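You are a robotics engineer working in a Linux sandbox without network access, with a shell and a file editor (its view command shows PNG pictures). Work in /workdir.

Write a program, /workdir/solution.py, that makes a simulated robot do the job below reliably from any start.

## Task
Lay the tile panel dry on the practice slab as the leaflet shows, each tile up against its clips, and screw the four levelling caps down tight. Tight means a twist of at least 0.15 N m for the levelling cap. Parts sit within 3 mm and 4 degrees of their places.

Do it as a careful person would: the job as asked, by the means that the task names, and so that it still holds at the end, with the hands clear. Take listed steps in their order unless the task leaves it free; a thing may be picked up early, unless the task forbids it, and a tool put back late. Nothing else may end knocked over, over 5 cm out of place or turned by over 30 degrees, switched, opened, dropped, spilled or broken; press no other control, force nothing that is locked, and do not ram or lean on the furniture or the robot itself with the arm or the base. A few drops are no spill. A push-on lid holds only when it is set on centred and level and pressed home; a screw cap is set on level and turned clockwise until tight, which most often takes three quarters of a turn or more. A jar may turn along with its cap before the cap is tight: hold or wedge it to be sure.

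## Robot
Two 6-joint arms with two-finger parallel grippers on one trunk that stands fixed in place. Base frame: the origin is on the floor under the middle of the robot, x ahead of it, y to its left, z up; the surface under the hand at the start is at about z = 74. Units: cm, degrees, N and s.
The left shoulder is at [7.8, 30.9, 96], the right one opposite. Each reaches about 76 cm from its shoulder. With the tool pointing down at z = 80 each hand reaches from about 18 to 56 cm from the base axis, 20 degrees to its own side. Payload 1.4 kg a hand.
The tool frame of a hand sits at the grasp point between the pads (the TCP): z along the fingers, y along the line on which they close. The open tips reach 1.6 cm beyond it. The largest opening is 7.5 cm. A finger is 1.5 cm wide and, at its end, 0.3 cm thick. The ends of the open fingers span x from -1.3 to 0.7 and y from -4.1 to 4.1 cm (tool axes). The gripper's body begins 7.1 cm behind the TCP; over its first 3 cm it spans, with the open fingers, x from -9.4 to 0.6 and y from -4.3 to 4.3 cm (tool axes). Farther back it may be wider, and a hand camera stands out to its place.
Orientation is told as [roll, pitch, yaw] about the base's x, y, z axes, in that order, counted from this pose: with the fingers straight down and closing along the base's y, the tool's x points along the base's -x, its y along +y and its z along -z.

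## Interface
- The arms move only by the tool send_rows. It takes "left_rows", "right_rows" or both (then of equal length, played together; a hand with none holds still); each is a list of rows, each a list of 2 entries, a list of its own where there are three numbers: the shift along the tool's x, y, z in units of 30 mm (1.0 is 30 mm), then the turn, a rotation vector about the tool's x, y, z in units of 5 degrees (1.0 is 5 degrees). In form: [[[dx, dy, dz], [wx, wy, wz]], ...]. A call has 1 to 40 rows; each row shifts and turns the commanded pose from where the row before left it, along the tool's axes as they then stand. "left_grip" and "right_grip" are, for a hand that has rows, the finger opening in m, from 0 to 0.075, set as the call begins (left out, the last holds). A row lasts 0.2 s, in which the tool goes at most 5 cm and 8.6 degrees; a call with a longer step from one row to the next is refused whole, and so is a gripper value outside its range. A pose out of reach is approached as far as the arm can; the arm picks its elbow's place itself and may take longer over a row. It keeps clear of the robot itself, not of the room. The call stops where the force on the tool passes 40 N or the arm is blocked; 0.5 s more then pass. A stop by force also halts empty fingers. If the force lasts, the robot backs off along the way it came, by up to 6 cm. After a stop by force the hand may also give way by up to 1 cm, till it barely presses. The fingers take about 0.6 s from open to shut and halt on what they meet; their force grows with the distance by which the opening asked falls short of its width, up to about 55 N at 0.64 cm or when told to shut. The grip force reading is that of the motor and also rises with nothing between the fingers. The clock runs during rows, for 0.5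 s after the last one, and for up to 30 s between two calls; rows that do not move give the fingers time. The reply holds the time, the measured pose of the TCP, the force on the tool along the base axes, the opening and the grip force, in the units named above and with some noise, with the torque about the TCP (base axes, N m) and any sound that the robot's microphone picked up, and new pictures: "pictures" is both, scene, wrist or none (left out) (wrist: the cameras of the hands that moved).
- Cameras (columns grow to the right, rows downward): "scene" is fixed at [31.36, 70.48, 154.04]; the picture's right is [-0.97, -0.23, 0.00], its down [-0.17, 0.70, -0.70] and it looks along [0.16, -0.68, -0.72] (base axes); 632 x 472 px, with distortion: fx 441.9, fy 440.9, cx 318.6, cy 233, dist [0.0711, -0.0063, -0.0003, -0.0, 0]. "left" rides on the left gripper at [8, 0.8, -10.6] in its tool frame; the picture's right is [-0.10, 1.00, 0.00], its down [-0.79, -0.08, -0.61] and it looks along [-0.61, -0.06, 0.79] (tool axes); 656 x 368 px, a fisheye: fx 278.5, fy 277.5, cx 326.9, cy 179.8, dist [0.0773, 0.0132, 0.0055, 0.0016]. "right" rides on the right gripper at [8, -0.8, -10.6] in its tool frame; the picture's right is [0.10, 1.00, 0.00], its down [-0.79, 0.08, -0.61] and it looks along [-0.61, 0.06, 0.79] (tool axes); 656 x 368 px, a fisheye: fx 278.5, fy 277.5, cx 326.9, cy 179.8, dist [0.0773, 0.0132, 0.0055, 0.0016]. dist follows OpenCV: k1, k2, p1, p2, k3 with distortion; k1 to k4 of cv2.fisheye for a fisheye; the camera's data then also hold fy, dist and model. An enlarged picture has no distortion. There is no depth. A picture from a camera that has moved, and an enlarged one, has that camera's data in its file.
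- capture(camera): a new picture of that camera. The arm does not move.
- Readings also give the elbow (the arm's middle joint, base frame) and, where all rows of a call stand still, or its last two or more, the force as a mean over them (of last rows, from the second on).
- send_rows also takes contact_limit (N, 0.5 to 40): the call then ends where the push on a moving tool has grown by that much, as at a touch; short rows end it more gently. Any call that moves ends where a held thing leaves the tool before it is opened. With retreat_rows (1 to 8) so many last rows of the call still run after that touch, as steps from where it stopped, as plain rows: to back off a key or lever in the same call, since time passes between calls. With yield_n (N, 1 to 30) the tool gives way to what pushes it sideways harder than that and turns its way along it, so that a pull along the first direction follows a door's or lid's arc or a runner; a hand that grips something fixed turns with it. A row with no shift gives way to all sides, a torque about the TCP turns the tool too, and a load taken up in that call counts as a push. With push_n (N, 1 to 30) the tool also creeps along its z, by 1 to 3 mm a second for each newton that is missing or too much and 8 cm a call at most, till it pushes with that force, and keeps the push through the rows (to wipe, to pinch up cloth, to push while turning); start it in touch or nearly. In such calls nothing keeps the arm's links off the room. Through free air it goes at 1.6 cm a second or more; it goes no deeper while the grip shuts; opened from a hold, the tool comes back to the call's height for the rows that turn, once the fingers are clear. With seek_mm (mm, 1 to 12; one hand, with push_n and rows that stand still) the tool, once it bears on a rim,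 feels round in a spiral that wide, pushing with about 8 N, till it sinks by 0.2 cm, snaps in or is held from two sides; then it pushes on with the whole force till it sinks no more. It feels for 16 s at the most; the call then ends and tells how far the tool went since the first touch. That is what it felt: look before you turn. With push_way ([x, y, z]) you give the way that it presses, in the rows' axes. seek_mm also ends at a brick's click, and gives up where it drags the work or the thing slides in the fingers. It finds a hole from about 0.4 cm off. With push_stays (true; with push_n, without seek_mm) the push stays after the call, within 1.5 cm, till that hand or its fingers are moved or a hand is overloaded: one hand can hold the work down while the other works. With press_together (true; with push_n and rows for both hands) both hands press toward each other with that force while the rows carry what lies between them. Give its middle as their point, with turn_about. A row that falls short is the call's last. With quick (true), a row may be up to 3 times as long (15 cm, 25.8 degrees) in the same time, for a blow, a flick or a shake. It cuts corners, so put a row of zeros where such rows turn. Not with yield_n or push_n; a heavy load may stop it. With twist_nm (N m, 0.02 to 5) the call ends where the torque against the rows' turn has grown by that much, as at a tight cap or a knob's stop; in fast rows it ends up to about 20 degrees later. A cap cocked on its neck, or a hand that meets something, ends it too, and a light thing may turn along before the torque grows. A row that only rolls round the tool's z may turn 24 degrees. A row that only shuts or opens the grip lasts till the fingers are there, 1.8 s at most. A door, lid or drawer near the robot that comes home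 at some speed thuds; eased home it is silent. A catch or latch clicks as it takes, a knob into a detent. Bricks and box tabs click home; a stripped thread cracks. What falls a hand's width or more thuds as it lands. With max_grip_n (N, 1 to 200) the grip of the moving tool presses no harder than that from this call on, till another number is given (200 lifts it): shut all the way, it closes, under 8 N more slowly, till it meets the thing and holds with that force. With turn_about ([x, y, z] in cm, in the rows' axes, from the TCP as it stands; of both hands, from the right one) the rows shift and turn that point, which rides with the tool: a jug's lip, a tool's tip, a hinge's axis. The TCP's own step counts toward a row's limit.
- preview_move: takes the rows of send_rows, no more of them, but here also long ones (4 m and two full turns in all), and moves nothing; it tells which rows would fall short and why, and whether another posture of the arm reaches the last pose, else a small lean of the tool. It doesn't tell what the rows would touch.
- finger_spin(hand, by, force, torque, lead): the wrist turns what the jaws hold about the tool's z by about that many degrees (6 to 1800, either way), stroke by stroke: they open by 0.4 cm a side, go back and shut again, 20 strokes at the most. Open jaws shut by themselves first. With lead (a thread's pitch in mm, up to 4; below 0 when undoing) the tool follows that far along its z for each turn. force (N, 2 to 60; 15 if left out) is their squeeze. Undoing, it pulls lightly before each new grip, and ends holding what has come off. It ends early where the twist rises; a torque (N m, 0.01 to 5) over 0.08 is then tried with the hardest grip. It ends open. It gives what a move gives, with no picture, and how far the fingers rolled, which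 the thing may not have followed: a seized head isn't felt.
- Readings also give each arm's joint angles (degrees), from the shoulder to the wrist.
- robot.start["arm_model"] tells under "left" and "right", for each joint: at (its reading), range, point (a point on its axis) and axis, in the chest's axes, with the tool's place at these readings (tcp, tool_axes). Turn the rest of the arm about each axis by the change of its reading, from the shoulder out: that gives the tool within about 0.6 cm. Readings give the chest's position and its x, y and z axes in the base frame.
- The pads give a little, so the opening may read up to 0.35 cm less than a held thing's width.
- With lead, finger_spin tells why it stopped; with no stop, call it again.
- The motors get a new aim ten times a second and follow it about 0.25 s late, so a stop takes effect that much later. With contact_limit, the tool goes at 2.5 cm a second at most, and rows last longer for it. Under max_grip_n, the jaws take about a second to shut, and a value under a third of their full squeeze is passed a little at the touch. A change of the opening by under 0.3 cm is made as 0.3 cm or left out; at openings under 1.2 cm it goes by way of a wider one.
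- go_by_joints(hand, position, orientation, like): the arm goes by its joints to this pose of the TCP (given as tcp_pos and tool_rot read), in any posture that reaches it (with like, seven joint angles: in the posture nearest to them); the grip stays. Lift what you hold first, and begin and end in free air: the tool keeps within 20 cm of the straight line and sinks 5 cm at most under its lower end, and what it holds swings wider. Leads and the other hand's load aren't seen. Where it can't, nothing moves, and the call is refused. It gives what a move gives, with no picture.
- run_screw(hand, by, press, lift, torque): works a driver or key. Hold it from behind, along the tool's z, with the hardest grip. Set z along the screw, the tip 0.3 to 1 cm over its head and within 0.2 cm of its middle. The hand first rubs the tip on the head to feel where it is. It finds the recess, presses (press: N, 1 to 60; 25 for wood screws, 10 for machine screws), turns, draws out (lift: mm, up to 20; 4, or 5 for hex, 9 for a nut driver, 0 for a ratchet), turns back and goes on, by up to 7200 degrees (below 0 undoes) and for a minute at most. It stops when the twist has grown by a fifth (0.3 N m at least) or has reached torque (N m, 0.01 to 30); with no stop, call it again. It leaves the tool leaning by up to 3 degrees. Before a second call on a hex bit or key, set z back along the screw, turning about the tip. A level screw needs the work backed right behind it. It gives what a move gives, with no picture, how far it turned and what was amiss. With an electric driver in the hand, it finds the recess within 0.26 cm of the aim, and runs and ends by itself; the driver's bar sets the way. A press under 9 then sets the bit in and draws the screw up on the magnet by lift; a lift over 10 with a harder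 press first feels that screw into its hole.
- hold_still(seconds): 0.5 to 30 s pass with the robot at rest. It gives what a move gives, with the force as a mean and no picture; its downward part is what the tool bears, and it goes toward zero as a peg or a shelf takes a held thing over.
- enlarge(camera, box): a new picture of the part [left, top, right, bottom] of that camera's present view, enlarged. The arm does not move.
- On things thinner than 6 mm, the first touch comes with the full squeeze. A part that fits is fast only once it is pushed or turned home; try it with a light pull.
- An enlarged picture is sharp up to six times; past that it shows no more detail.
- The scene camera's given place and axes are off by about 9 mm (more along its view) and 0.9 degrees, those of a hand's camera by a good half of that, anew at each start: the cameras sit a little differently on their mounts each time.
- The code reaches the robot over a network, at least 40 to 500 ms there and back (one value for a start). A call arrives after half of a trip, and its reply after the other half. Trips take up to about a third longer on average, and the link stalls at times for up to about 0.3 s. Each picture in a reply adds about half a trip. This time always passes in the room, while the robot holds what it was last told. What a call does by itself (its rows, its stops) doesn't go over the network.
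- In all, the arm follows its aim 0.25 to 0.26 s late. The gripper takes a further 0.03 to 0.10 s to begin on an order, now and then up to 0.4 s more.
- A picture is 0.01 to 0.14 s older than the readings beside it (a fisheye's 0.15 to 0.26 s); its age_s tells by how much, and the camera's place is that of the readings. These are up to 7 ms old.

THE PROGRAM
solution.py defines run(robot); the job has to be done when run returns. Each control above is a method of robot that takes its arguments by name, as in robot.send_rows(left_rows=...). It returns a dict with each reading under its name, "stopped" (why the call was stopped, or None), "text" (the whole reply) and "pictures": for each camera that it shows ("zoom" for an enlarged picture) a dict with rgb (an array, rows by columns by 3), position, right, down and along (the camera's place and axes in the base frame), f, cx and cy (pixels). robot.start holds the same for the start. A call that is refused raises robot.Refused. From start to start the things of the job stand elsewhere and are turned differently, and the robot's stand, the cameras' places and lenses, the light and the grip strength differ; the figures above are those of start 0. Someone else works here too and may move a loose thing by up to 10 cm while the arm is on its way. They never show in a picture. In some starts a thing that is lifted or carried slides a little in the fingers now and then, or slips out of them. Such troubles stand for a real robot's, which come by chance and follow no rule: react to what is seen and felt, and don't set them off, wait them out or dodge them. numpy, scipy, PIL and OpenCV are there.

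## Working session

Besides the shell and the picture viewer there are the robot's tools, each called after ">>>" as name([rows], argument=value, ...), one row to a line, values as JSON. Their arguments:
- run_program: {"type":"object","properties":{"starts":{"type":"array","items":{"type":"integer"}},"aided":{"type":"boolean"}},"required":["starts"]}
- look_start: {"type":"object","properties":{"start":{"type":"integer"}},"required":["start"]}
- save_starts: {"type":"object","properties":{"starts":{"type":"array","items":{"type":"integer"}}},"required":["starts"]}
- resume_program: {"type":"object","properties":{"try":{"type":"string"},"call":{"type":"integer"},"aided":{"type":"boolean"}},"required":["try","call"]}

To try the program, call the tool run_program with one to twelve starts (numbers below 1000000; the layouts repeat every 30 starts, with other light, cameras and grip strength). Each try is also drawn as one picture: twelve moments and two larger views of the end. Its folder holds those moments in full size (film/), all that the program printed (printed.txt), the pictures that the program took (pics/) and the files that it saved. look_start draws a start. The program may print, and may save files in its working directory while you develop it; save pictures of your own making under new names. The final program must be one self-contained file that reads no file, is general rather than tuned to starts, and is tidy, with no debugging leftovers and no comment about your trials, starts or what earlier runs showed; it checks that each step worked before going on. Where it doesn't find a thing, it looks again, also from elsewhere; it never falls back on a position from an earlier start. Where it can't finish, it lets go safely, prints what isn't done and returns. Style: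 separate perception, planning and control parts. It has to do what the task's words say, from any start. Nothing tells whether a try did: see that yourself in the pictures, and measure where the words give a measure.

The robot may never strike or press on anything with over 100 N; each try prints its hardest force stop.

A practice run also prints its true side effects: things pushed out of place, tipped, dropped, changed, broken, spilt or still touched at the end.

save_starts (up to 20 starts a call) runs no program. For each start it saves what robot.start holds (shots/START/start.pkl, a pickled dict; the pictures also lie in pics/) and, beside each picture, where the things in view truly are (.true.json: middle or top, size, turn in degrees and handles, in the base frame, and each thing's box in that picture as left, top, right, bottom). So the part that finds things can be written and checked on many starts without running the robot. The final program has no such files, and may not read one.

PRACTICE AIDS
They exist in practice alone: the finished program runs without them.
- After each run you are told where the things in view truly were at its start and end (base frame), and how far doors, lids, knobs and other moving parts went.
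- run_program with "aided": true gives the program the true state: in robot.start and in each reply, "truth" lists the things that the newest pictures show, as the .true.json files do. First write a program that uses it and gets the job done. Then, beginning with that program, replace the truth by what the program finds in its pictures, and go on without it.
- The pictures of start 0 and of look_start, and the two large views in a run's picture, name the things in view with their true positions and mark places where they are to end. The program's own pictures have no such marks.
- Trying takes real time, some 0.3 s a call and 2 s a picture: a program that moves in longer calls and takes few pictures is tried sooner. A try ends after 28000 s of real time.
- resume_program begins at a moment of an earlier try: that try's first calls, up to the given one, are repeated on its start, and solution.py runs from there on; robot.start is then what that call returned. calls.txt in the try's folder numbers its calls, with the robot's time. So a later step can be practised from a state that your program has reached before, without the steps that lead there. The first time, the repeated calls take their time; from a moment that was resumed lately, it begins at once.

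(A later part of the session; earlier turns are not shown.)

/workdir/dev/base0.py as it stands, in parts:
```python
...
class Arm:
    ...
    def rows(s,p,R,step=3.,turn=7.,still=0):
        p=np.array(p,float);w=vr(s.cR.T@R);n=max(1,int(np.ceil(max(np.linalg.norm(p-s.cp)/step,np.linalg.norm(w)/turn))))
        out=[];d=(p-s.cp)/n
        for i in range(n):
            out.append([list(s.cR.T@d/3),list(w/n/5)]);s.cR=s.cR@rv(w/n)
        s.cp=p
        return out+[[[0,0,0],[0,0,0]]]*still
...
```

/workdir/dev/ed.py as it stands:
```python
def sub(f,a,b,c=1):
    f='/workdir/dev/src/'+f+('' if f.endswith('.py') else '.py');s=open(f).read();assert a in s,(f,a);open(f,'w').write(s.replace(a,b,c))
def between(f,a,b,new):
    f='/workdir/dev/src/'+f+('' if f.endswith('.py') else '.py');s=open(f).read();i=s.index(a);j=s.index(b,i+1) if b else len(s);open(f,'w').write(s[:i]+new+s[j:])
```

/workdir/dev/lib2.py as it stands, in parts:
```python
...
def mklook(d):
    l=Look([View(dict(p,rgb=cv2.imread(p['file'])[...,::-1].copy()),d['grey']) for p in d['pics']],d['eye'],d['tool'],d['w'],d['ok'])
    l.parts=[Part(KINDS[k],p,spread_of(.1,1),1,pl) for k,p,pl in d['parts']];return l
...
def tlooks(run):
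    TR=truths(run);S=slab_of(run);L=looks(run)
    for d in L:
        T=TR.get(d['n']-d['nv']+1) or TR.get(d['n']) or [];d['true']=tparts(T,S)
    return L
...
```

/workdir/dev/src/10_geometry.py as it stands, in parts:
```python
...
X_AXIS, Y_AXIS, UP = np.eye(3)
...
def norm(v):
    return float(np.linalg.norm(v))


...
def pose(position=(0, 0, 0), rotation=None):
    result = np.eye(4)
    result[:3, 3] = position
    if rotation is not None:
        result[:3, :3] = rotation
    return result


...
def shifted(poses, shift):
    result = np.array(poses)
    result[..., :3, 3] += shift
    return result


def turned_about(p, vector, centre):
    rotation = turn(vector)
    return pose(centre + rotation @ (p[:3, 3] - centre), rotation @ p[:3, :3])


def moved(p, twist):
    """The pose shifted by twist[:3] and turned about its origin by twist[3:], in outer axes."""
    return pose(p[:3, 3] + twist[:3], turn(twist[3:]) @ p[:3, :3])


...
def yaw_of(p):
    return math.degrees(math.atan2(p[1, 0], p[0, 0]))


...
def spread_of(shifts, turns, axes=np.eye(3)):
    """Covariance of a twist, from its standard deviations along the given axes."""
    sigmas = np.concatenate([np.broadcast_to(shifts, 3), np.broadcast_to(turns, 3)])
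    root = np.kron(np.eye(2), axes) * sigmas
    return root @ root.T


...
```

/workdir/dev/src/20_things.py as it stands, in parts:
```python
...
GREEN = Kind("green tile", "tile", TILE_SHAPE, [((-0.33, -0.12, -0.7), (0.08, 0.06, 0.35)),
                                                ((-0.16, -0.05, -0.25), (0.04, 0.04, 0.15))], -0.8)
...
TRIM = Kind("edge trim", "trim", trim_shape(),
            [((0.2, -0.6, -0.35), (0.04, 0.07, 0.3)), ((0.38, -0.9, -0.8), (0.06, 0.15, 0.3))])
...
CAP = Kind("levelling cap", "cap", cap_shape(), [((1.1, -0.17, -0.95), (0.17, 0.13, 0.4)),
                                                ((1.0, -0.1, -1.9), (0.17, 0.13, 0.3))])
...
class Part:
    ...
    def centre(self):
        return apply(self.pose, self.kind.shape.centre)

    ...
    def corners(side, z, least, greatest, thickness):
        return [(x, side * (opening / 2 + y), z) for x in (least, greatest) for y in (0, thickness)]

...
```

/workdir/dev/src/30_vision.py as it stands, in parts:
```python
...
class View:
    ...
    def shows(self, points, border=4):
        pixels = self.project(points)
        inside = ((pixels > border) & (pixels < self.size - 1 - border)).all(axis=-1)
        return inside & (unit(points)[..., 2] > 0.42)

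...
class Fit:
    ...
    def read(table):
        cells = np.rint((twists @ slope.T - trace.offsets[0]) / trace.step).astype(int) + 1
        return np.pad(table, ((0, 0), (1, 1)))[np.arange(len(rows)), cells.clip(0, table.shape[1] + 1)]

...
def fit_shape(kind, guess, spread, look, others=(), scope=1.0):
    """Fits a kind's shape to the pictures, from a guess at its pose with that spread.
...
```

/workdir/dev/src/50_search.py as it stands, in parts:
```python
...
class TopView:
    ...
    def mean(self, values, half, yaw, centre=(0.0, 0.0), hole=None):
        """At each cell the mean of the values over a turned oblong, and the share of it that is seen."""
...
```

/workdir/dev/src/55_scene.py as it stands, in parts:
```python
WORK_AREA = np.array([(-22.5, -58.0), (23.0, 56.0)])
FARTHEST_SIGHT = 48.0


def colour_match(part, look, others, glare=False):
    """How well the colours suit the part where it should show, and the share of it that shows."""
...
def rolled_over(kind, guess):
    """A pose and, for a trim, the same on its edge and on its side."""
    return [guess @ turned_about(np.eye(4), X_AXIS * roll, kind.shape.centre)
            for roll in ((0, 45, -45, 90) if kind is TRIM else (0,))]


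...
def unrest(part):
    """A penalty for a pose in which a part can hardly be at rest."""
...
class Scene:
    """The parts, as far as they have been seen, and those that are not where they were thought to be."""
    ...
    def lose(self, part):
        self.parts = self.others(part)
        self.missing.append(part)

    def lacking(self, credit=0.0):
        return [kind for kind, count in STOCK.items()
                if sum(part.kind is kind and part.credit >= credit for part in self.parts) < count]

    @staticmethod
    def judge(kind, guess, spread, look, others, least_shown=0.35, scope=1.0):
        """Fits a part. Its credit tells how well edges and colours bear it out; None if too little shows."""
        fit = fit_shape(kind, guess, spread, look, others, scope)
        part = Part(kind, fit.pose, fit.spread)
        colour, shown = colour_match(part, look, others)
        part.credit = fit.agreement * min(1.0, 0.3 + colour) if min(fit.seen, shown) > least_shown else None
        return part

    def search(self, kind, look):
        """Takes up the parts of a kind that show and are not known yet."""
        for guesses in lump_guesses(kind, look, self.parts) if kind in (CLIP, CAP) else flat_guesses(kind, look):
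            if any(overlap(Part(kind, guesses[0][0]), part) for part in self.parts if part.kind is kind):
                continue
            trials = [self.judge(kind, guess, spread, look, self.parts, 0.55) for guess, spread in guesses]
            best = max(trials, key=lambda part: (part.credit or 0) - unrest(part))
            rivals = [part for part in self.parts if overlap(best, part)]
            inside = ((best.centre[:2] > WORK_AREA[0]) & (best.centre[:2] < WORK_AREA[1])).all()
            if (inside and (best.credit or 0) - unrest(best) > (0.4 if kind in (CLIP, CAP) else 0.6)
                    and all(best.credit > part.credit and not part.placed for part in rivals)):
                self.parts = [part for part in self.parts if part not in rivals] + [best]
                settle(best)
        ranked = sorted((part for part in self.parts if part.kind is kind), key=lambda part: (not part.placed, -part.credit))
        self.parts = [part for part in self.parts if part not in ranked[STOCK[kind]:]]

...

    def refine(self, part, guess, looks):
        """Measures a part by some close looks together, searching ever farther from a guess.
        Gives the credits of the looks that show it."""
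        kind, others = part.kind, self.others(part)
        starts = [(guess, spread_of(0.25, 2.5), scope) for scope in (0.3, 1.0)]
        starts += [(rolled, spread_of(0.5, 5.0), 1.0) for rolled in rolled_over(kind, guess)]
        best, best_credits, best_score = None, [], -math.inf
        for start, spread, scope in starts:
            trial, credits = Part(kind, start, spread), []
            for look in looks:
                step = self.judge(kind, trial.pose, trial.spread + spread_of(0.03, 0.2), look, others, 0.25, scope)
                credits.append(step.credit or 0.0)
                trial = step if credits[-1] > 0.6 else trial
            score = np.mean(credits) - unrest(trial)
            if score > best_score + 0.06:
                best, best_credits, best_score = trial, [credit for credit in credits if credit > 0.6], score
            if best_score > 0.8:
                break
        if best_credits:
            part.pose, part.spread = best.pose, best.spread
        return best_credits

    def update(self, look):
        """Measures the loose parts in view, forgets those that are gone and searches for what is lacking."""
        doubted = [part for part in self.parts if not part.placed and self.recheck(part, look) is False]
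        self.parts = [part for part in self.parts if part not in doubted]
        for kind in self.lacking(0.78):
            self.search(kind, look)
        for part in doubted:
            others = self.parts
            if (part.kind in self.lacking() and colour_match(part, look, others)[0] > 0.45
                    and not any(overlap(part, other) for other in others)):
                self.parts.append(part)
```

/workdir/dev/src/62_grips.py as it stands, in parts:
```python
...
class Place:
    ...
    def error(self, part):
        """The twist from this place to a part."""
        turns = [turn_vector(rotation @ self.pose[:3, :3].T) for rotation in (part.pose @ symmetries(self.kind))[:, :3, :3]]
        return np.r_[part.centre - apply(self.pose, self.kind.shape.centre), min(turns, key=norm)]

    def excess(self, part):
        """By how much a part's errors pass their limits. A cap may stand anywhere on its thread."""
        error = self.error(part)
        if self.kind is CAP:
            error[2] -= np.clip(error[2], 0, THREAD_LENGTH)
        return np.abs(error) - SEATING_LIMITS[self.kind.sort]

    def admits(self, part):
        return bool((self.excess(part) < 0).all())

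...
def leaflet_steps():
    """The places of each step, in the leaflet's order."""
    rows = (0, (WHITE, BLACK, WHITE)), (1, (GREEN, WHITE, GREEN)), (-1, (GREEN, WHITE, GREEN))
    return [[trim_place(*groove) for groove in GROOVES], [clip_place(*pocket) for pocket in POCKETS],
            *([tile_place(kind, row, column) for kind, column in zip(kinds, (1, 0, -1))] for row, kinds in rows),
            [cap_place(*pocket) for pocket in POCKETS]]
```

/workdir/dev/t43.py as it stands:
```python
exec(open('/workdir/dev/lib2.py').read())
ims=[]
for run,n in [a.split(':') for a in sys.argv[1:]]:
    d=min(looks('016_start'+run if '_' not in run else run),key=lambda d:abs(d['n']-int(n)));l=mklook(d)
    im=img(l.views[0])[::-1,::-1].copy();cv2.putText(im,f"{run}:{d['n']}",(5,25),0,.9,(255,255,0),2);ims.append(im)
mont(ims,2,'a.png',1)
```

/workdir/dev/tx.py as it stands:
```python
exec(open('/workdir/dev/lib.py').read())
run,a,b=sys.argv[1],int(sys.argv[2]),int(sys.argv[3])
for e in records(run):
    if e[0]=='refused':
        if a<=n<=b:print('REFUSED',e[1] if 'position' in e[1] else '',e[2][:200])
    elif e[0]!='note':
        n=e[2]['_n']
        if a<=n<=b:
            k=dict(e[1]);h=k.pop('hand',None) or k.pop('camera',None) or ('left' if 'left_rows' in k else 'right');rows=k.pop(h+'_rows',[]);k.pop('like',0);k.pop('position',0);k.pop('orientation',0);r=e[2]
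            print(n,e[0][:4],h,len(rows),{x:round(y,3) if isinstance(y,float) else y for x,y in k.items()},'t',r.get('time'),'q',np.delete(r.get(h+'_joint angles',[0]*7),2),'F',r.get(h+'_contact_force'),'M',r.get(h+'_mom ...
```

View /workdir/dev/view/a.png

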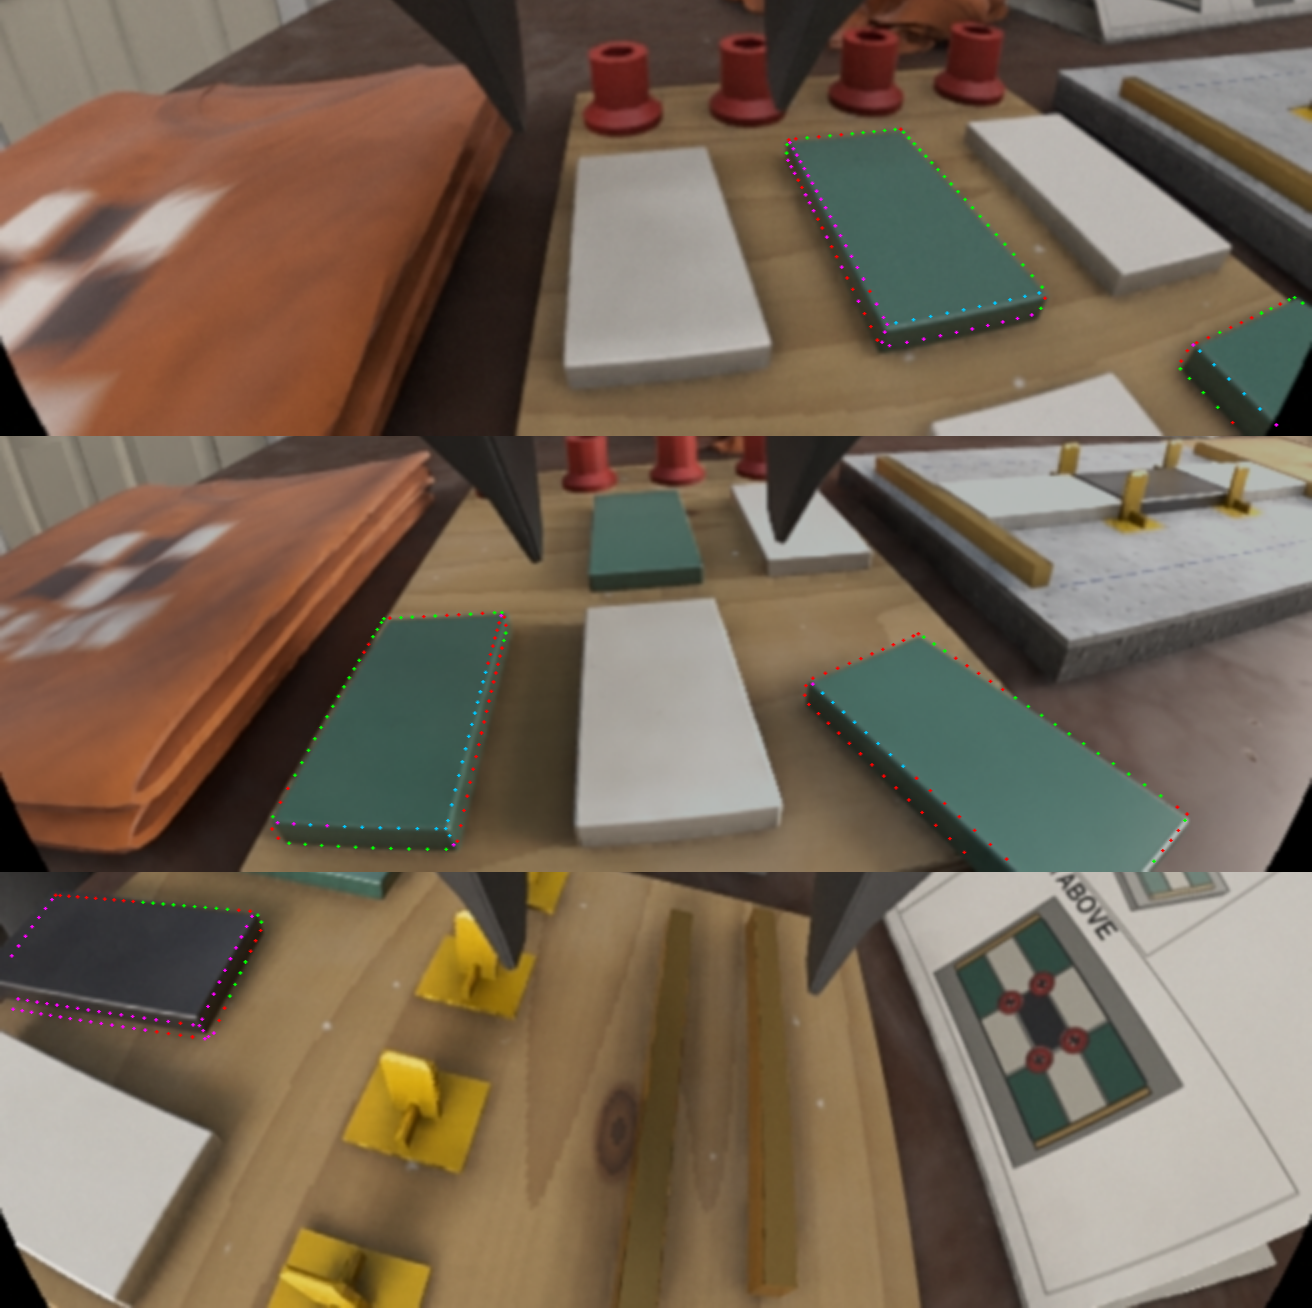

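```bash
cd /workdir/dev; grep -n -v '^--' ../runs/016_start19/log.txt | grep -v '^[0-9]*:   [a-z]' | sed -n '/#4[5-9][0-9]/,$p' | cut -c1-170 | head -50; cat > t49.py <<'E'
exec(open('/workdir/dev/lib2.py').read())
last=None
for d in tlooks('016_start19'):
    t=[(tuple(p.centre.round(1)),p.tilt,round(yaw_of(p.pose))) for p in d['true'] if p.kind is GREEN and p.tilt>20]
    if t:print(d['n'],d['nv'],d['ok'],t,d['eye'][:3,3])
E
python3 t49.py | head -20
```

```text
246:   #454 grip True  [ 0.02 -0.01 -0.    0.35 -0.15 -0.18] True
247:#456 STOPPED in serve: stopped in row 8 (left hand): the held thing left the tool; the commanded pose is now the measured one
249:#459 looking for green tile [-5.09  9.28  5.33]
250:#486 the green tile in the near row at y = -10: left [-12.6  40.1   0.8] yaw-0 t30 r0 cost 0.9 lean 0
253:   #491 grip True  [ 0.01  0.01 -0.03  0.07 -0.13 -0.2 ] True
254:   #494 grip False  [-0. -0. -0. -0.  0.  0.] True
255:  #494 put True [-6.1 -8.4  1.7] yaw-90 t30 r0 0.5 [0. 1. 0.]
261:   #500 grip False  [ 0. -0. -0. -0.  0. -0.] True
263:   #506 inspect None [] [-0.75  0.    0.    0.    0.    0.  ] sd [0.15 0.15 0.15 1.5  1.5  1.5 ] False True
264:   #511 inspect -80 [0.84] [-0.64  0.12  0.13 -1.31 -0.01  0.18] sd [0.01 0.03 0.08 0.5  0.77 0.12] False True
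265:  #511 push 0.65 ('right', '[-9.7 -9.4  1.9] yaw-0 t27 r0', np.float64(0.7))
268:   #521 inspect None [0.68] [-0.04 -0.03  0.09 -0.21 -0.46 -0.22] sd [0.18 0.06 0.13 0.42 0.52 0.56] True True
269:   #524 inspect -80 [0.68 0.96] [ 0.05  0.02  0.08  0.08 -0.68  0.16] sd [0.01 0.02 0.04 0.28 0.34 0.11] True True
271:#532 the green tile in the near row at y = 10: left [-9.6 18.6  0.6] yaw-0 t-12 r-24 cost 4.8 lean 24
275:#540 the green tile in the near row at y = 10: left [-10.2  18.6   0.6] yaw-0 t28 r-24 cost 5.5 lean 24
279:#548 the green tile in the near row at y = 10: left [-10.1  18.6   0.6] yaw-0 t19 r-24 cost 6.1 lean 24
283:#557 the green tile in the near row at y = 10: left [-10.3  18.6   0.5] yaw-0 t35 r-24 cost 6.6 lean 24
286:#562 review the edge trim at y = 16
287:   #565 inspect -80 [0.77] [ 0.04  0.01  0.05  3.92 -0.63  0.31] sd [0.04 0.03 0.06 1.78 0.85 0.36] True False
288:   #568 inspect 0 [0.77 0.89] [ 0.05 -0.03  0.03  2.83 -0.47  0.15] sd [0.03 0.02 0.05 1.21 0.46 0.11] True False
289:   #571 inspect -45 [0.77 0.89 0.74] [ 0.07 -0.    0.04  3.33 -0.25  0.2 ] sd [0.03 0.02 0.04 1.13 0.33 0.18] True True
290:#571 review the white tile in the middle row at y = 10
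291:   #574 inspect -80 [1.] [-0.11 -0.05 -0.01  0.11 -0.07  0.59] sd [0.01 0.04 0.07 0.35 0.57 0.12] True True
293:#577 the green tile in the near row at y = 10: left [-9.9 18.6  0.6] yaw-0 t10 r-24 cost 7.2 lean 24
297:#586 the green tile in the near row at y = 10: left [-9.5 18.5  0.4] yaw0 t0 r-27 cost 11.5 lean 27
301:#594 the green tile in the near row at y = 10: no pick after the approach False
303:#594 looking for green tile [-6.48 17.96 -0.63]
304:#610 the green tile in the near row at y = 10: no pick after the approach False
305:#610 review the edge trim at y = 16
306:   #613 inspect -80 [] [ 0.07 -0.    0.04  3.33 -0.25  0.2 ] sd [0.03 0.02 0.04 1.13 0.33 0.18] True True
307:   #616 inspect 0 [0.69] [ 0.21 -0.03 -0.08  1.22 -0.32 -0.15] sd [0.03 0.02 0.14 1.53 1.12 0.13] True False
308:   #619 inspect -45 [0.69] [ 0.21 -0.03 -0.08  1.22 -0.32 -0.15] sd [0.03 0.02 0.14 1.53 1.12 0.13] True False
309:   #622 inspect 40 [0.69 0.76] [ 0.18 -0.03 -0.01  0.21  0.51 -0.02] sd [0.03 0.02 0.05 1.29 0.29 0.12] True True
310:#622 review the white tile in the middle row at y = 10
311:   #625 inspect -80 [0.99] [-0.11 -0.06 -0.01  0.13 -0.05  0.61] sd [0.01 0.04 0.07 0.36 0.55 0.13] True True
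313:#625 looking for green tile [-6.83 18.69  1.04]
314:#657 the green tile in the near row at y = 10: left [-8.8 18.7  1.4] yaw2 t21 r-20 cost 1.8 lean 21
317:#661 STOPPED in serve: out of reach
319:#667 the green tile in the near row at y = 10: no pick after the approach False
321:#667 looking for green tile [-7.02 18.37  0.29]
322:#721 no part for the green tile in the near row at y = 10
323:Not done: the green tile in the near row at y = 10 is not in place; the white tile in the near row at y = 0 is not in place; the cap at x = 3, y = 5 is not in place; 
324:END #787 t 1444 real 2552 cpu 159
461 1 True [((np.float64(-7.0), np.float64(18.4), np.float64(-0.1)), 44, 90)] [-18.8    9.39  22.21]
463 1 True [((np.float64(-7.0), np.float64(18.4), np.float64(-0.1)), 44, 90)] [-15.64   0.64  22.23]
465 1 True [((np.float64(-7.0), np.float64(18.4), np.float64(-0.1)), 44, 90)] [-15.6   18.11  22.04]
467 1 True [((np.float64(-7.0), np.float64(18.4), np.float64(-0.1)), 44, 90)] [-13.74  14.95  21.15]
469 1 True [((np.float64(-7.0), np.float64(18.4), np.float64(-0.1)), 44, 90)] [-17.23   0.08  18.49]
471 1 True [((np.float64(-7.0), np.float64(18.4), np.float64(-0.1)), 44, 90)] [-27.71  14.95  21.14]
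475 1 True [((np.float64(-7.0), np.float64(18.4), np.float64(-0.1)), 44, 90)] [-27.64   0.05  21.24]
477 1 True [((np.float64(-7.0), np.float64(18.4), np.float64(-0.1)), 44, 90)] [-10.28   4.82  15.11]
479 1 True [((np.float64(-7.0), np.float64(18.4), np.float64(-0.1)), 44, 90)] [-6.47 -0.1  15.1 ]
483 1 True [((np.float64(-7.0), np.float64(18.4), np.float64(-0.1)), 44, 90)] [-13.79  30.01  21.12]
486 2 True [((np.float64(-7.0), np.float64(18.4), np.float64(-0.1)), 44, 90)] [-25.57  40.3   11.34]
491 2 True [((np.float64(-7.0), np.float64(18.4), np.float64(-0.1)), 44, 90)] [-25.75  40.71   9.27]
494 2 True [((np.float64(-7.0), np.float64(18.4), np.float64(-0.1)), 44, 90)] [-5.57  5.08  8.12]
500 2 True [((np.float64(-7.0), np.float64(18.4), np.float64(-0.1)), 44, 90)] [-5.45  4.84  7.18]
506 2 True [((np.float64(-7.0), np.float64(18.4), np.float64(-0.1)), 44, 90)] [-5.31  4.64 12.72]
511 2 True [((np.float64(-7.0), np.float64(18.4), np.float64(-0.1)), 44, 90)] [ -7.19 -16.94  17.97]
513 1 True [((np.float64(-7.0), np.float64(18.4), np.float64(-0.1)), 44, 90)] [-22.24 -10.1   11.02]
521 2 True [((np.float64(-7.0), np.float64(18.4), np.float64(-0.2)), 44, 90)] [-21.72 -10.23  12.79]
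524 2 True [((np.float64(-7.0), np.float64(18.4), np.float64(-0.2)), 44, 90)] [ -6.49 -16.87  17.9 ]
529 2 True [((np.float64(-7.0), np.float64(18.4), np.float64(-0.2)), 44, 90)] [-15.3   25.72  16.35]Exception ignored on flushing sys.stdout:
BrokenPipeError: [Errno 32] Broken pipe
```

```bash
cd /workdir/dev; python3 t43.py 19:461 19:465 19:483 19:529
```

```text
(no output)
```

View /workdir/dev/view/a.png

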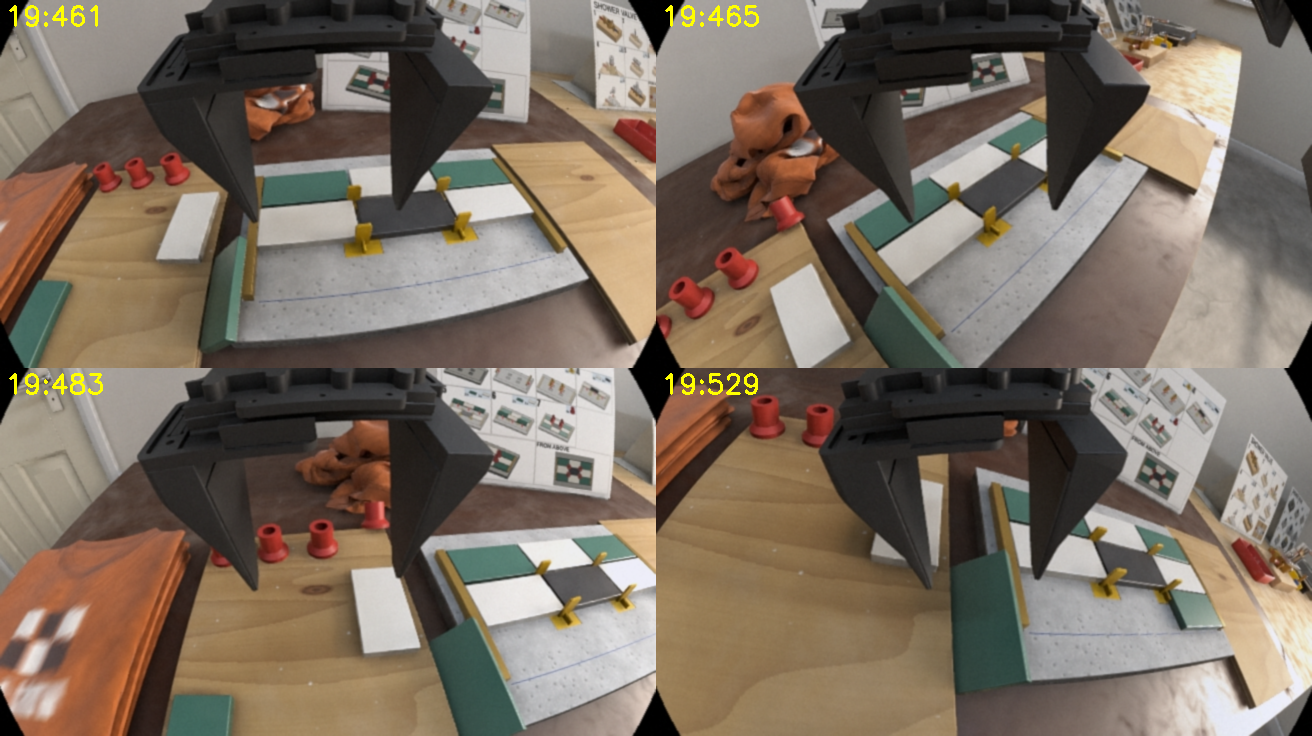

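```bash
cd /workdir/runs; for d in 016_*; do echo == $d $(grep -c '^#[0-9]* the .*: \(left\|right\)' $d/log.txt) picks; grep -h 'SLID\|STOPPED\|looking for' $d/log.txt | cut -c1-150 | head -12; done; grep -l "left the tool" */calls.txt */printed.txt 2>/dev/null
```

```text
== 016_start1 21 picks
#258 looking for white tile [ 3.18 -8.86  2.07]
   #510 grip True SLID [-0.12  0.    0.05  0.13  0.29  0.  ] True
#745 STOPPED in tighten: out of reach
== 016_start11 14 picks
   #202 grip True SLID [-0.22  0.05  0.04 -0.62  0.5  -0.47] True
   #224 grip True SLID [ 0.42 -0.04 -0.24  0.79 -1.96  0.63] True
   #319 grip True SLID [-0.1   0.01  0.06 -0.22  0.44 -0.18] True
#495 STOPPED in serve: out of reach
#500 STOPPED in serve: out of reach
#505 STOPPED in serve: out of reach
#510 STOPPED in serve: out of reach
#524 STOPPED in serve: out of reach
#529 STOPPED in serve: out of reach
#534 STOPPED in serve: out of reach
#539 STOPPED in serve: out of reach
#553 STOPPED in serve: out of reach
== 016_start12 21 picks
#65 looking for edge trim [-8.5  -7.5   0.65]
#68 looking for edge trim [-8.54 -3.35  0.37]
== 016_start14 0 picks
#46 looking for edge trim [  5.07 -32.57  -0.33]
#52 looking for edge trim [  5.07 -32.6   -0.31]
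#57 looking for edge trim [  5.06 -32.59  -0.28]
#62 looking for edge trim [  5.09 -32.59  -0.33]
#67 looking for edge trim [  5.09 -32.6   -0.31]
#72 looking for edge trim [  5.08 -32.59  -0.33]
#78 looking for edge trim [  5.07 -32.59  -0.3 ]
#83 looking for edge trim [  5.06 -32.59  -0.31]
#88 looking for edge trim [  5.07 -32.57  -0.29]
#93 looking for edge trim [  5.07 -32.59  -0.31]
#98 looking for edge trim [  5.08 -32.59  -0.32]
== 016_start16 19 picks
#46 looking for edge trim [  6.53 -31.97  -0.35]
#52 looking for edge trim [  6.53 -31.87  -0.32]
#89 looking for edge trim [ 13.18 -39.43  -0.2 ]
== 016_start19 22 picks
#46 looking for edge trim [  4.91 -31.28  -0.35]
#52 looking for edge trim [  4.92 -31.31  -0.34]
#57 looking for edge trim [  4.94 -31.31  -0.38]
#62 looking for edge trim [  4.94 -31.3   -0.36]
#67 looking for edge trim [  4.92 -31.3   -0.34]
#72 looking for edge trim [  4.93 -31.3   -0.36]
#78 looking for edge trim [  4.93 -31.3   -0.37]
#83 looking for edge trim [  4.93 -31.28  -0.35]
#88 looking for edge trim [  4.94 -31.29  -0.38]
#441 STOPPED in serve: out of reach
#456 STOPPED in serve: stopped in row 8 (left hand): the held thing left the tool; the commanded pose is now the measured one
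#459 looking for green tile [-5.09  9.28  5.33]
== 016_start26 21 picks
#261 looking for black tile [ -3.83 -19.3   -0.33]
#937 looking for black tile [-0.1  -0.    0.54]
#997 looking for black tile [  2.93 -19.2    0.61]
#1046 looking for black tile [  3.22 -18.92   0.36]
#1073 looking for black tile [  3.23 -19.18   0.58]
#1102 looking for black tile [  3.39 -19.8    0.6 ]
#1127 looking for black tile [  2.49 -19.24   0.64]
#1176 looking for black tile [ -2.41 -20.38   2.15]
#1202 looking for black tile [  3.29 -19.14   0.55]
#1229 looking for black tile [  2.9  -19.14   0.56]
#1256 looking for black tile [ -1.13 -19.32   0.7 ]
== 016_start28 20 picks
   #254 grip True SLID [-0.11  0.01  0.08 -0.08  0.53  0.03] True
   #317 grip True SLID [ 0.06  0.   -0.17 -0.1   0.23 -0.14] True
   #577 grip True SLID [ 0.1  -0.   -0.01 -0.12 -0.05 -0.73] True
== 016_start3 24 picks
   #81 grip True SLID [ 0.06  0.03 -0.08 -0.49  0.12  0.02] True
#96 looking for edge trim [  9.4  -32.33  -0.35]
#232 STOPPED in serve: stopped in row 7 (left hand): the held thing left the tool; the commanded pose is now the measured one
#235 looking for white tile [ 1.42 40.48  3.12]
#261 looking for white tile [ 7.38 11.69  1.18]
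   #405 grip True SLID [ 0.03 -0.01 -0.01 -0.16  0.09  0.5 ] True
   #438 grip True SLID [-0.07  0.    0.06  0.04  0.17 -0.09] True
#1064 looking for black tile [0.04 0.09 0.5 ]
== 016_start6 5 picks
   #102 grip True SLID [-0.41  0.02 -0.   -0.2  -4.02 -0.27] True
#134 looking for edge trim [  7.6  -50.23  -2.05]
== 016_start8 0 picks
#46 looking for edge trim [  4.82 -32.06  -0.33]
#52 looking for edge trim [  4.82 -32.09  -0.33]
#57 looking for edge trim [  4.81 -32.09  -0.32]
#62 looking for edge trim [  4.82 -32.07  -0.34]
#67 looking for edge trim [  4.83 -32.06  -0.36]
#72 looking for edge trim [  4.83 -32.06  -0.34]
#78 looking for edge trim [  4.84 -32.07  -0.36]
#83 looking for edge trim [  4.83 -32.06  -0.34]
#88 looking for edge trim [  4.84 -32.06  -0.37]
#93 looking for edge trim [  4.83 -32.06  -0.36]
#98 looking for edge trim [  4.85 -32.05  -0.38]
== 016_start9 0 picks
#46 looking for edge trim [  5.5  -34.4   -0.35]
#52 looking for edge trim [  5.47 -34.44  -0.33]
#57 looking for edge trim [  5.48 -34.43  -0.33]
#62 looking for edge trim [  5.44 -34.44  -0.29]
#67 looking for edge trim [  5.48 -34.42  -0.35]
#72 looking for edge trim [  5.47 -34.45  -0.31]
#78 looking for edge trim [  5.47 -34.43  -0.32]
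#83 looking for edge trim [  5.47 -34.43  -0.33]
#88 looking for edge trim [  5.46 -34.42  -0.31]
#93 looking for edge trim [  5.46 -34.43  -0.31]
#98 looking for edge trim [  5.47 -34.44  -0.33]
012_start2/printed.txt
014_start24/printed.txt
```

```bash
cd /workdir/runs; grep -B3 -A2 "left the tool" 012_start2/printed.txt 014_start24/printed.txt | cut -c1-220; grep -n -B3 -A12 "#441 STOPPED" 016_start19/log.txt | cut -c1-200; cd ../dev; python3 tx.py 016_start19 436 442 | cut -c1-330
```

```text
012_start2/printed.txt-#336 the green tile in the far row at y = 10: left [-0.  32.1  0.9] yaw0 t30 r-0 cost 2.0
012_start2/printed.txt-   at 0 [ 0.14 -0.09  0.17  0.   -0.18  0.12]
012_start2/printed.txt-   width 4.9 5.0
012_start2/printed.txt:#340 STOPPED stopped in row 7 (left hand): the held thing left the tool; the commanded pose is now the measured one
012_start2/printed.txt-#348 the green tile in the far row at y = 10: left [-0.2 32.   0.9] yaw-0 t30 r-0 cost 2.1
012_start2/printed.txt-   at 1 [ 0.3  -0.09  0.15 -0.03 -0.18 -0.12]
--
014_start24/printed.txt-    ~~~~~~~~~^^^^^^^^^^^^^^^^^^^^^^^^^^^^^^^^^^^^^^^^^^^^^^^^^^^^^^^^^^^^^^^^^^^^^^^^^^^^^^
014_start24/printed.txt-  File "solution.py", line 1860, in send
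014_start24/printed.txt-    raise Stopped(reply["stopped"] or "out of reach")
014_start24/printed.txt:<run_path>.Stopped: stopped in row 25 (left hand): the held thing left the tool; the commanded pose is now the measured one
234-   refused
235-   refused
236-   refused
237:#441 STOPPED in serve: out of reach
238-   refused
239-   refused
240-   refused
241-   refused
242--- #444 t 788 real 1446 cpu 98
243-#449 the green tile in the near row at y = -10: left [-12.7  24.    0.8] yaw2 t30 r-0 cost 0.8 lean 0
244-   at 0 [-0.1   0.05 -0.04  0.43  0.17 -0.15]
245-   width 4.92 5.0
246-   #454 grip True  [ 0.02 -0.01 -0.    0.35 -0.15 -0.18] True
247-#456 STOPPED in serve: stopped in row 8 (left hand): the held thing left the tool; the commanded pose is now the measured one
248--- #459 t 814 real 1485 cpu 100
249-#459 looking for green tile [-5.09  9.28  5.33]
436 enla right 0 {'box': [202, 0, 436, 234]} t None q [0 0 0 0 0 0] F None M None w None 
437 go_b right 0 {} t 774.7 q [17.3 53.3 61.8 39.  99.2 15. ] F [0.8, 0.5, -3.6] M [0.0, -0.11, -0.13] w 7.5 
438 send right 15 {'right_grip': 0.063} t 778.4 q [ 58.3  63.   46.1  48.3 112.8  51.7] F [-7.1, -13.5, -0.1] M [0.04, 0.02, 0.11] w 6.3 
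439 send right 1 {'pictures': 'wrist'} t 779.2 q [ 58.3  63.2  46.   48.3 112.8  51.8] F [-6.1, -12.2, -0.2] M [0.04, 0.04, 0.08] w 6.3 
440 enla right 0 {'box': [264, 0, 419, 154]} t None q [0 0 0 0 0 0] F None M None w None 
441 send left 39 {'left_grip': 0.063} t 784.8 q [  5.4   0.6 129.6  31.   91.9   5.4] F [0.1, 0.8, 3.0] M [-0.02, 0.05, -0.03] w 6.33 time: 784.8
REFUSED {'hand': 'left', 'position': [34.40043053169011, 27.47815580548431, 87.08661413350035], 'orientation': [0.02206609044068005, -19.051244748824814, 0.3346667828042862], 'like': [5.3764786409787, 0.6033761457231811, 0.0, 129.6029627271542, 30.990910363084474, 91.88204735601946, 5.3826171718902]} it found no way there; nothi
REFUSED {'hand': 'left', 'position': [34.3242136119691, 27.485309705161473, 87.20252038882806], 'orientation': [-0.004227891360357684, -19.300008129487445, 0.34330345287628367], 'like': [5.3764786409787, 0.6033761457231811, 0.0, 129.6029627271542, 30.990910363084474, 91.88204735601946, 5.3826171718902]} it found no way there; no
REFUSED {'hand': 'left', 'position': [34.1702943148852, 27.499756933070294, 87.43030972572201], 'orientation': [-0.05705745707239777, -19.797523499754874, 0.3609808710242624], 'like': [5.3764786409787, 0.6033761457231811, 0.0, 129.6029627271542, 30.990910363084474, 91.88204735601946, 5.3826171718902]} it found no way there; noth
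REFUSED {'hand': 'left', 'position': [33.93592025837835, 27.521755834276448, 87.76190616576532], 'orientation': [-0.13692649114983863, -20.54376710155728, 0.38852168600189235], 'like': [5.3764786409787, 0.6033761457231811, 0.0, 129.6029627271542, 30.990910363084474, 91.88204735601946, 5.3826171718902]} it found no way there; not
442 send right 1 {} t 786.0 q [ 58.3  63.1  45.5  48.6 112.8  51.8] F [2.8, 5.1, 1.0] M [-0.05, -0.03, 0.0] w 6.3 
```

```bash
cd /workdir/runs; grep -v '^--' 016_start6/log.txt | cut -c1-170 | head -90
```

```text
   far off [ 0.05  0.01  1.52 -0.17 -1.69 -0.01]
#48 the edge trim at y = 16: right [  7.  -47.3  -0.3] yaw0 t14 r-40 cost 2.9 lean 40
   at 1 [ 0.09 -0.09  0.11 -0.81  0.13  0.26]
   width 0.0 1.0
#64 the edge trim at y = 16: right [  5.4 -49.4  -1. ] yaw4 t7 r-44 cost 4.8 lean 44
   at 1 [ 0.27 -0.12  0.5  -1.08 -0.79 -0.05]
   width 0.0 1.0
#73 the edge trim at y = 16: right [  6.2 -32.1   1. ] yaw90 t10 r-12 cost 3.8 lean 0
   at 1 [ 0.26  0.12  0.34  0.22 -0.39  0.04]
   width 0.87 1.0
   #80 grip True  [-0.   -0.   -0.14 -0.09 -0.49 -0.1 ] False
   #83 grip True  [ 0.   -0.    0.01  0.05  0.    0.01] True
  #83 put False [-8.5 -4.5  2.2] yaw90 t10 r-0 2.0 [0. 0. 0.]
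   hover [-0.15 -0.22  0.01 -0.22  0.28  0.13]
   level 0.9 rise 0.03 [-0.27 -0.3  -0.04 -0.5   0.67  0.02]
   level -0.2 rise 0.06 [-0.29 -0.34 -0.02 -0.53  0.59 -0.08]
#94 the edge trim at y = 16: left [-8.8 -4.5  2.1] yaw-90 t26 r-3 cost 0.5 lean 5
   at 0 [-0.17 -0.22  0.13  0.15  0.06 -0.11]
   width 0.87 1.0
   #99 grip True  [ 0.   -0.02  0.03  0.28 -0.36  0.42] True
   #102 grip True SLID [-0.41  0.02 -0.   -0.2  -4.02 -0.27] True
   #105 grip True  [-0.02  0.    0.    0.01  0.08 -0.02] True
  #105 put True [-0.4 16.1  1.8] yaw0 t26 r-3 0.0 [1. 1. 0.]
   hover [ 0.03 -0.16 -0.03 -0.09 -0.17 -0.13]
   level 0.9 rise -0.05 [-0.13 -0.1  -0.07 -0.04  0.1  -0.22]
   level -0.2 rise 0.14 [ 0.12 -0.04  0.07 -0.11 -0.49 -0.13]
   slide [ 0.8  0.  -1.2] miss [0.08 0.06 0.07] [ 0.2  -0.09  0.04]
   slide [ 0.8  0.  -1.2] miss [0.08 0.07 0.06] [ 0.01  0.12 -0.01]
   slide [ 0.8  0.8 -1.2] miss [0.13 0.11 0.03] [-0.24 -0.03 -0.25]
   slide [ 0.8  0.8 -1.2] miss [ 0.18  0.35 -0.01] [-0.29 -0.09  0.19]
   #113 grip True  [ 0.01  0.01 -0.01 -0.17  0.17 -0.12] True
   seen [ 0.05  0.07  0.03 -0.08  0.11  0.07]
   #119 inspect None [1.] [ 0.14 -0.02 -0.16 -3.21 -1.07  0.2 ] sd [0.21 0.02 0.13 1.73 0.89 0.13] False False
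   #123 inspect -80 [1.   0.78] [ 0.05  0.04 -0.04 -2.58 -0.75  0.26] sd [0.02 0.02 0.05 1.22 0.42 0.17] True False
   #126 inspect 0 [1.   0.78 0.78] [ 0.05  0.02 -0.03 -2.18 -0.8   0.06] sd [0.03 0.02 0.04 1.14 0.35 0.06] True False
   #129 inspect -45 [1.   0.78 0.78 0.92] [ 0.05  0.07  0.   -1.52 -0.34  0.17] sd [0.02 0.02 0.04 1.03 0.23 0.12] True True
#134 the edge trim at y = -16: no pick after the approach False
#134 looking for edge trim [  7.6  -50.23  -2.05]
#137 the edge trim at y = -16: right [  1.2 -53.3  -0.4] yaw11 t30 r0 cost 7.2 lean 90
   at 0 [-0.08 -0.01 -0.01  0.01  0.17  0.15]
   width 1.2 1.3
   #142 grip True  [ 0.11 -0.02  0.01  0.03  0.12  0.21] True
   #145 grip True  [ 0.   -0.02  0.    0.03 -0.05  0.15] True
  #145 put False [-12.9 -12.3   1.1] yaw61 t14 r-60 5.2 [0. 0. 0.]
   hover [ 0.2  -0.26  0.33  0.3  -0.14 -0.09]
   level 0.9 rise 0.21 [ 0.16  0.04  0.15  0.34 -0.21 -0.23]
   level -0.2 rise 0.65 [ 0.38  0.08  0.47  0.62 -1.35 -0.61]
   #152 grip True  [-0.    0.01  0.   -0.04 -0.01 -0.05] True
  #152 put False [-12.9 -12.3   1.1] yaw61 t14 r-60 5.2 [0. 0. 0.]
   hover [ 0.16  0.05  0.25  0.43 -0.41 -0.16]
   level 0.9 rise 0.17 [ 0.2   0.15  0.11  0.31 -0.32 -0.14]
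   level -0.2 rise 0.75 [ 0.36  0.36  0.54  1.25 -0.89 -0.18]
   #159 grip True  [ 0.    0.01  0.   -0.03  0.02 -0.05] True
  #159 put False [-12.9 -12.3   1.1] yaw60 t14 r-60 5.2 [0. 0. 0.]
   hover [ 0.1   0.03  0.05  0.08  0.1  -0.11]
   level 0.9 rise 0.25 [ 0.2   0.17  0.2   0.32 -0.18 -0.09]
   level -0.2 rise 0.67 [ 0.4   0.44  0.5   0.71 -1.15  0.29]
   #166 grip True  [ 0.   -0.    0.    0.02  0.02  0.  ] True
  #166 put False [-12.9 -12.3   1.1] yaw60 t14 r-60 5.2 [0. 0. 0.]
   hover [ 0.19  0.16  0.07  0.22 -0.4   0.07]
   level 0.9 rise 0.23 [ 0.23  0.22  0.18  0.22 -0.32  0.  ]
   level -0.2 rise 0.72 [ 0.21  0.16  0.49  1.21 -1.13 -0.4 ]
   #173 grip True  [ 0.   -0.    0.01 -0.02  0.03  0.  ] True
  #173 put False [-12.9 -12.3   1.1] yaw60 t14 r-60 5.2 [0. 0. 0.]
   hover [ 0.13 -0.19 -0.04 -0.26  0.03 -0.64]
   level 0.9 rise 0.22 [ 0.24  0.13  0.19  0.13 -0.11 -0.29]
   level -0.2 rise 0.58 [ 0.25  0.26  0.45  0.48 -1.04  0.17]
Not done: the edge trim at y = -16 is not in place; the clip at x = 3, y = 5 is not in place; the clip at x = 3, y = -5 is not in place; the clip at x = -3, y = 5 is not 
END #183 t 334 real 656 cpu 48
```

```bash
cd /workdir/dev; python3 - <<'E'
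from ed import *
between('55_scene.py','    @staticmethod\n    def judge','    def search(','''    @staticmethod
    def judge(kind, guess, spread, look, others, least_shown=0.35, scope=1.0, glare=True):
        """Fits a part. Its credit tells how well edges and colours bear it out; None if too little shows."""
        fit = fit_shape(kind, guess, spread, look, others, scope)
        part = Part(kind, fit.pose, fit.spread)
        colour, shown = colour_match(part, look, others, glare)
        part.credit = fit.agreement * min(1.0, 0.3 + colour) if min(fit.seen, shown) > least_shown else None
        return part

''')
sub('55_scene.py','self.judge(kind, guess, spread, look, self.parts, 0.55)','self.judge(kind, guess, spread, look, self.parts, 0.55, glare=False)')
between('55_scene.py','    def refine(','    def update(','''    def refine(self, part, guess, level, looks):
        """Measures a part by some close looks together: first as lying level at about a given pose,
        then searching ever farther from a guess. Gives the credits of the looks that show it."""
        kind, others, best_score = part.kind, self.others(part), -math.inf
        depth = 0.4 if kind is CAP else LEVEL_DEPTH
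        starts = [(level, spread_of((aside, aside, depth), (LEVEL_LEAN, LEVEL_LEAN, 8 * aside)), 1.0, 0.1) for aside in (0.12, 0.5)]
        starts += [(guess, spread_of(0.25, 2.5), scope, 0.0) for scope in (0.3, 1.0)]
        starts += [(rolled, spread_of(0.5, 5.0), 1.0, 0.0) for rolled in rolled_over(kind, guess)]
        for start, spread, scope, bonus in starts:
            trial, credits = Part(kind, start, spread), []
            for look in looks:
                step = self.judge(kind, trial.pose, trial.spread + spread_of(0.03, 0.2), look, others, 0.25, scope)
                credits.append(step.credit or 0.0)
                trial = step if credits[-1] > 0.6 else trial
            score = np.mean(credits) - unrest(trial) + bonus
            if score > best_score + 0.06:
                best, best_credits, best_score = trial, [credit for credit in credits if credit > 0.6], score
            if best_score > 0.95:
                break
        if best_credits:
            part.pose, part.spread = best.pose, best.spread
        return best_credits

''')
sub('55_scene.py','FARTHEST_SIGHT = 48.0','FARTHEST_SIGHT = 48.0\nLEVEL_DEPTH, LEVEL_LEAN = 0.06, 0.2')
sub('62_grips.py','''    def excess(self, part):''','''    def levelled(self, part):
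        """The pose that a part has if it lies level, as it does in this place."""
        return moved(self.pose, self.error(part) * (1, 1, self.kind is CAP, 0, 0, 1))

    def excess(self, part):''')
E
cat > t50.py <<'E'
exec(open('/workdir/dev/lib2.py').read())
# per inspection look: credits of level and free hypotheses, for real and for synthetically lifted tiles
PL=[p for s in leaflet_steps() for p in s];rows=[];rng=np.random.default_rng(0)
for s in map(int,sys.argv[2:]):
    for d in tlooks(f'016_start{s}'):
        r=[n for n in d['notes'] if n.get('tag')=='rest']
        if not r:continue
        r=r[0];pl=[p for p in PL if np.allclose(p.pose,r['place']) and p.kind.name==r['kind']][0]
        t=[q for q in d['true'] if q.kind is pl.kind and norm(q.centre[:2]-pl.pose[:2,3])<1.5]
        if not t or pl.kind is CAP:continue
        t=t[0];l=mklook(d);k=pl.kind
        others=[p for p in l.parts if not(p.kind is k and norm(p.centre-t.centre)<2)]
        eye,tool=l.eye,l.tool
        for neg in (0,1):
            G=np.eye(4);h=k.shape.corners.max(0);how=0
            if neg:
                how=rng.integers(1,3);sg=rng.choice([-1,1]);lift=.45 if k.sort=='tile' else .3 if k is TRIM else .2
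                ax=np.array([(1,0,0),(0,1,0)][how-1],float)
                if k is TRIM:ax=X_AXIS
                L=h@ax;G=turned_about(G,np.cross(ax*sg,UP)*math.degrees(lift/2/L),t.pose[:3,3]-ax*sg*L)
            l.eye,l.tool=G@eye,G@tool;O=[Part(o.kind,G@o.pose) for o in others]
            g=shifted(pl.levelled(t),rng.normal(0,.05,3)*(1,1,0));row=[s,d['n'],k.name,neg*how,t.tilt,pl.error(t)]
            for sp,sc in [(spread_of((.12,.12,.06),(.2,.2,1)),1),(spread_of((.12,.12,.03),(.05,.05,1)),1),(spread_of(.25,2.5),.3),(spread_of(.25,2.5),1)]:
                q=Scene.judge(k,g,sp,l,O,.25,sc);row.append((q.credit or 0,*pl.error(q),pl.admits(q),*(pl.error(q)-pl.error(t))[[0,1,5]]))
            rows.append(row)
pickle.dump(rows,open(f'/tmp/insp{sys.argv[1]}.pkl','wb'))
E
(time python3 t50.py a 1 3 11 12 19) 2>&1 | tail -3 & (python3 t50.py b 16 26 28 6); wait
```

```text
real	2m32.472s
user	2m40.258s
sys	0m0.609s
```

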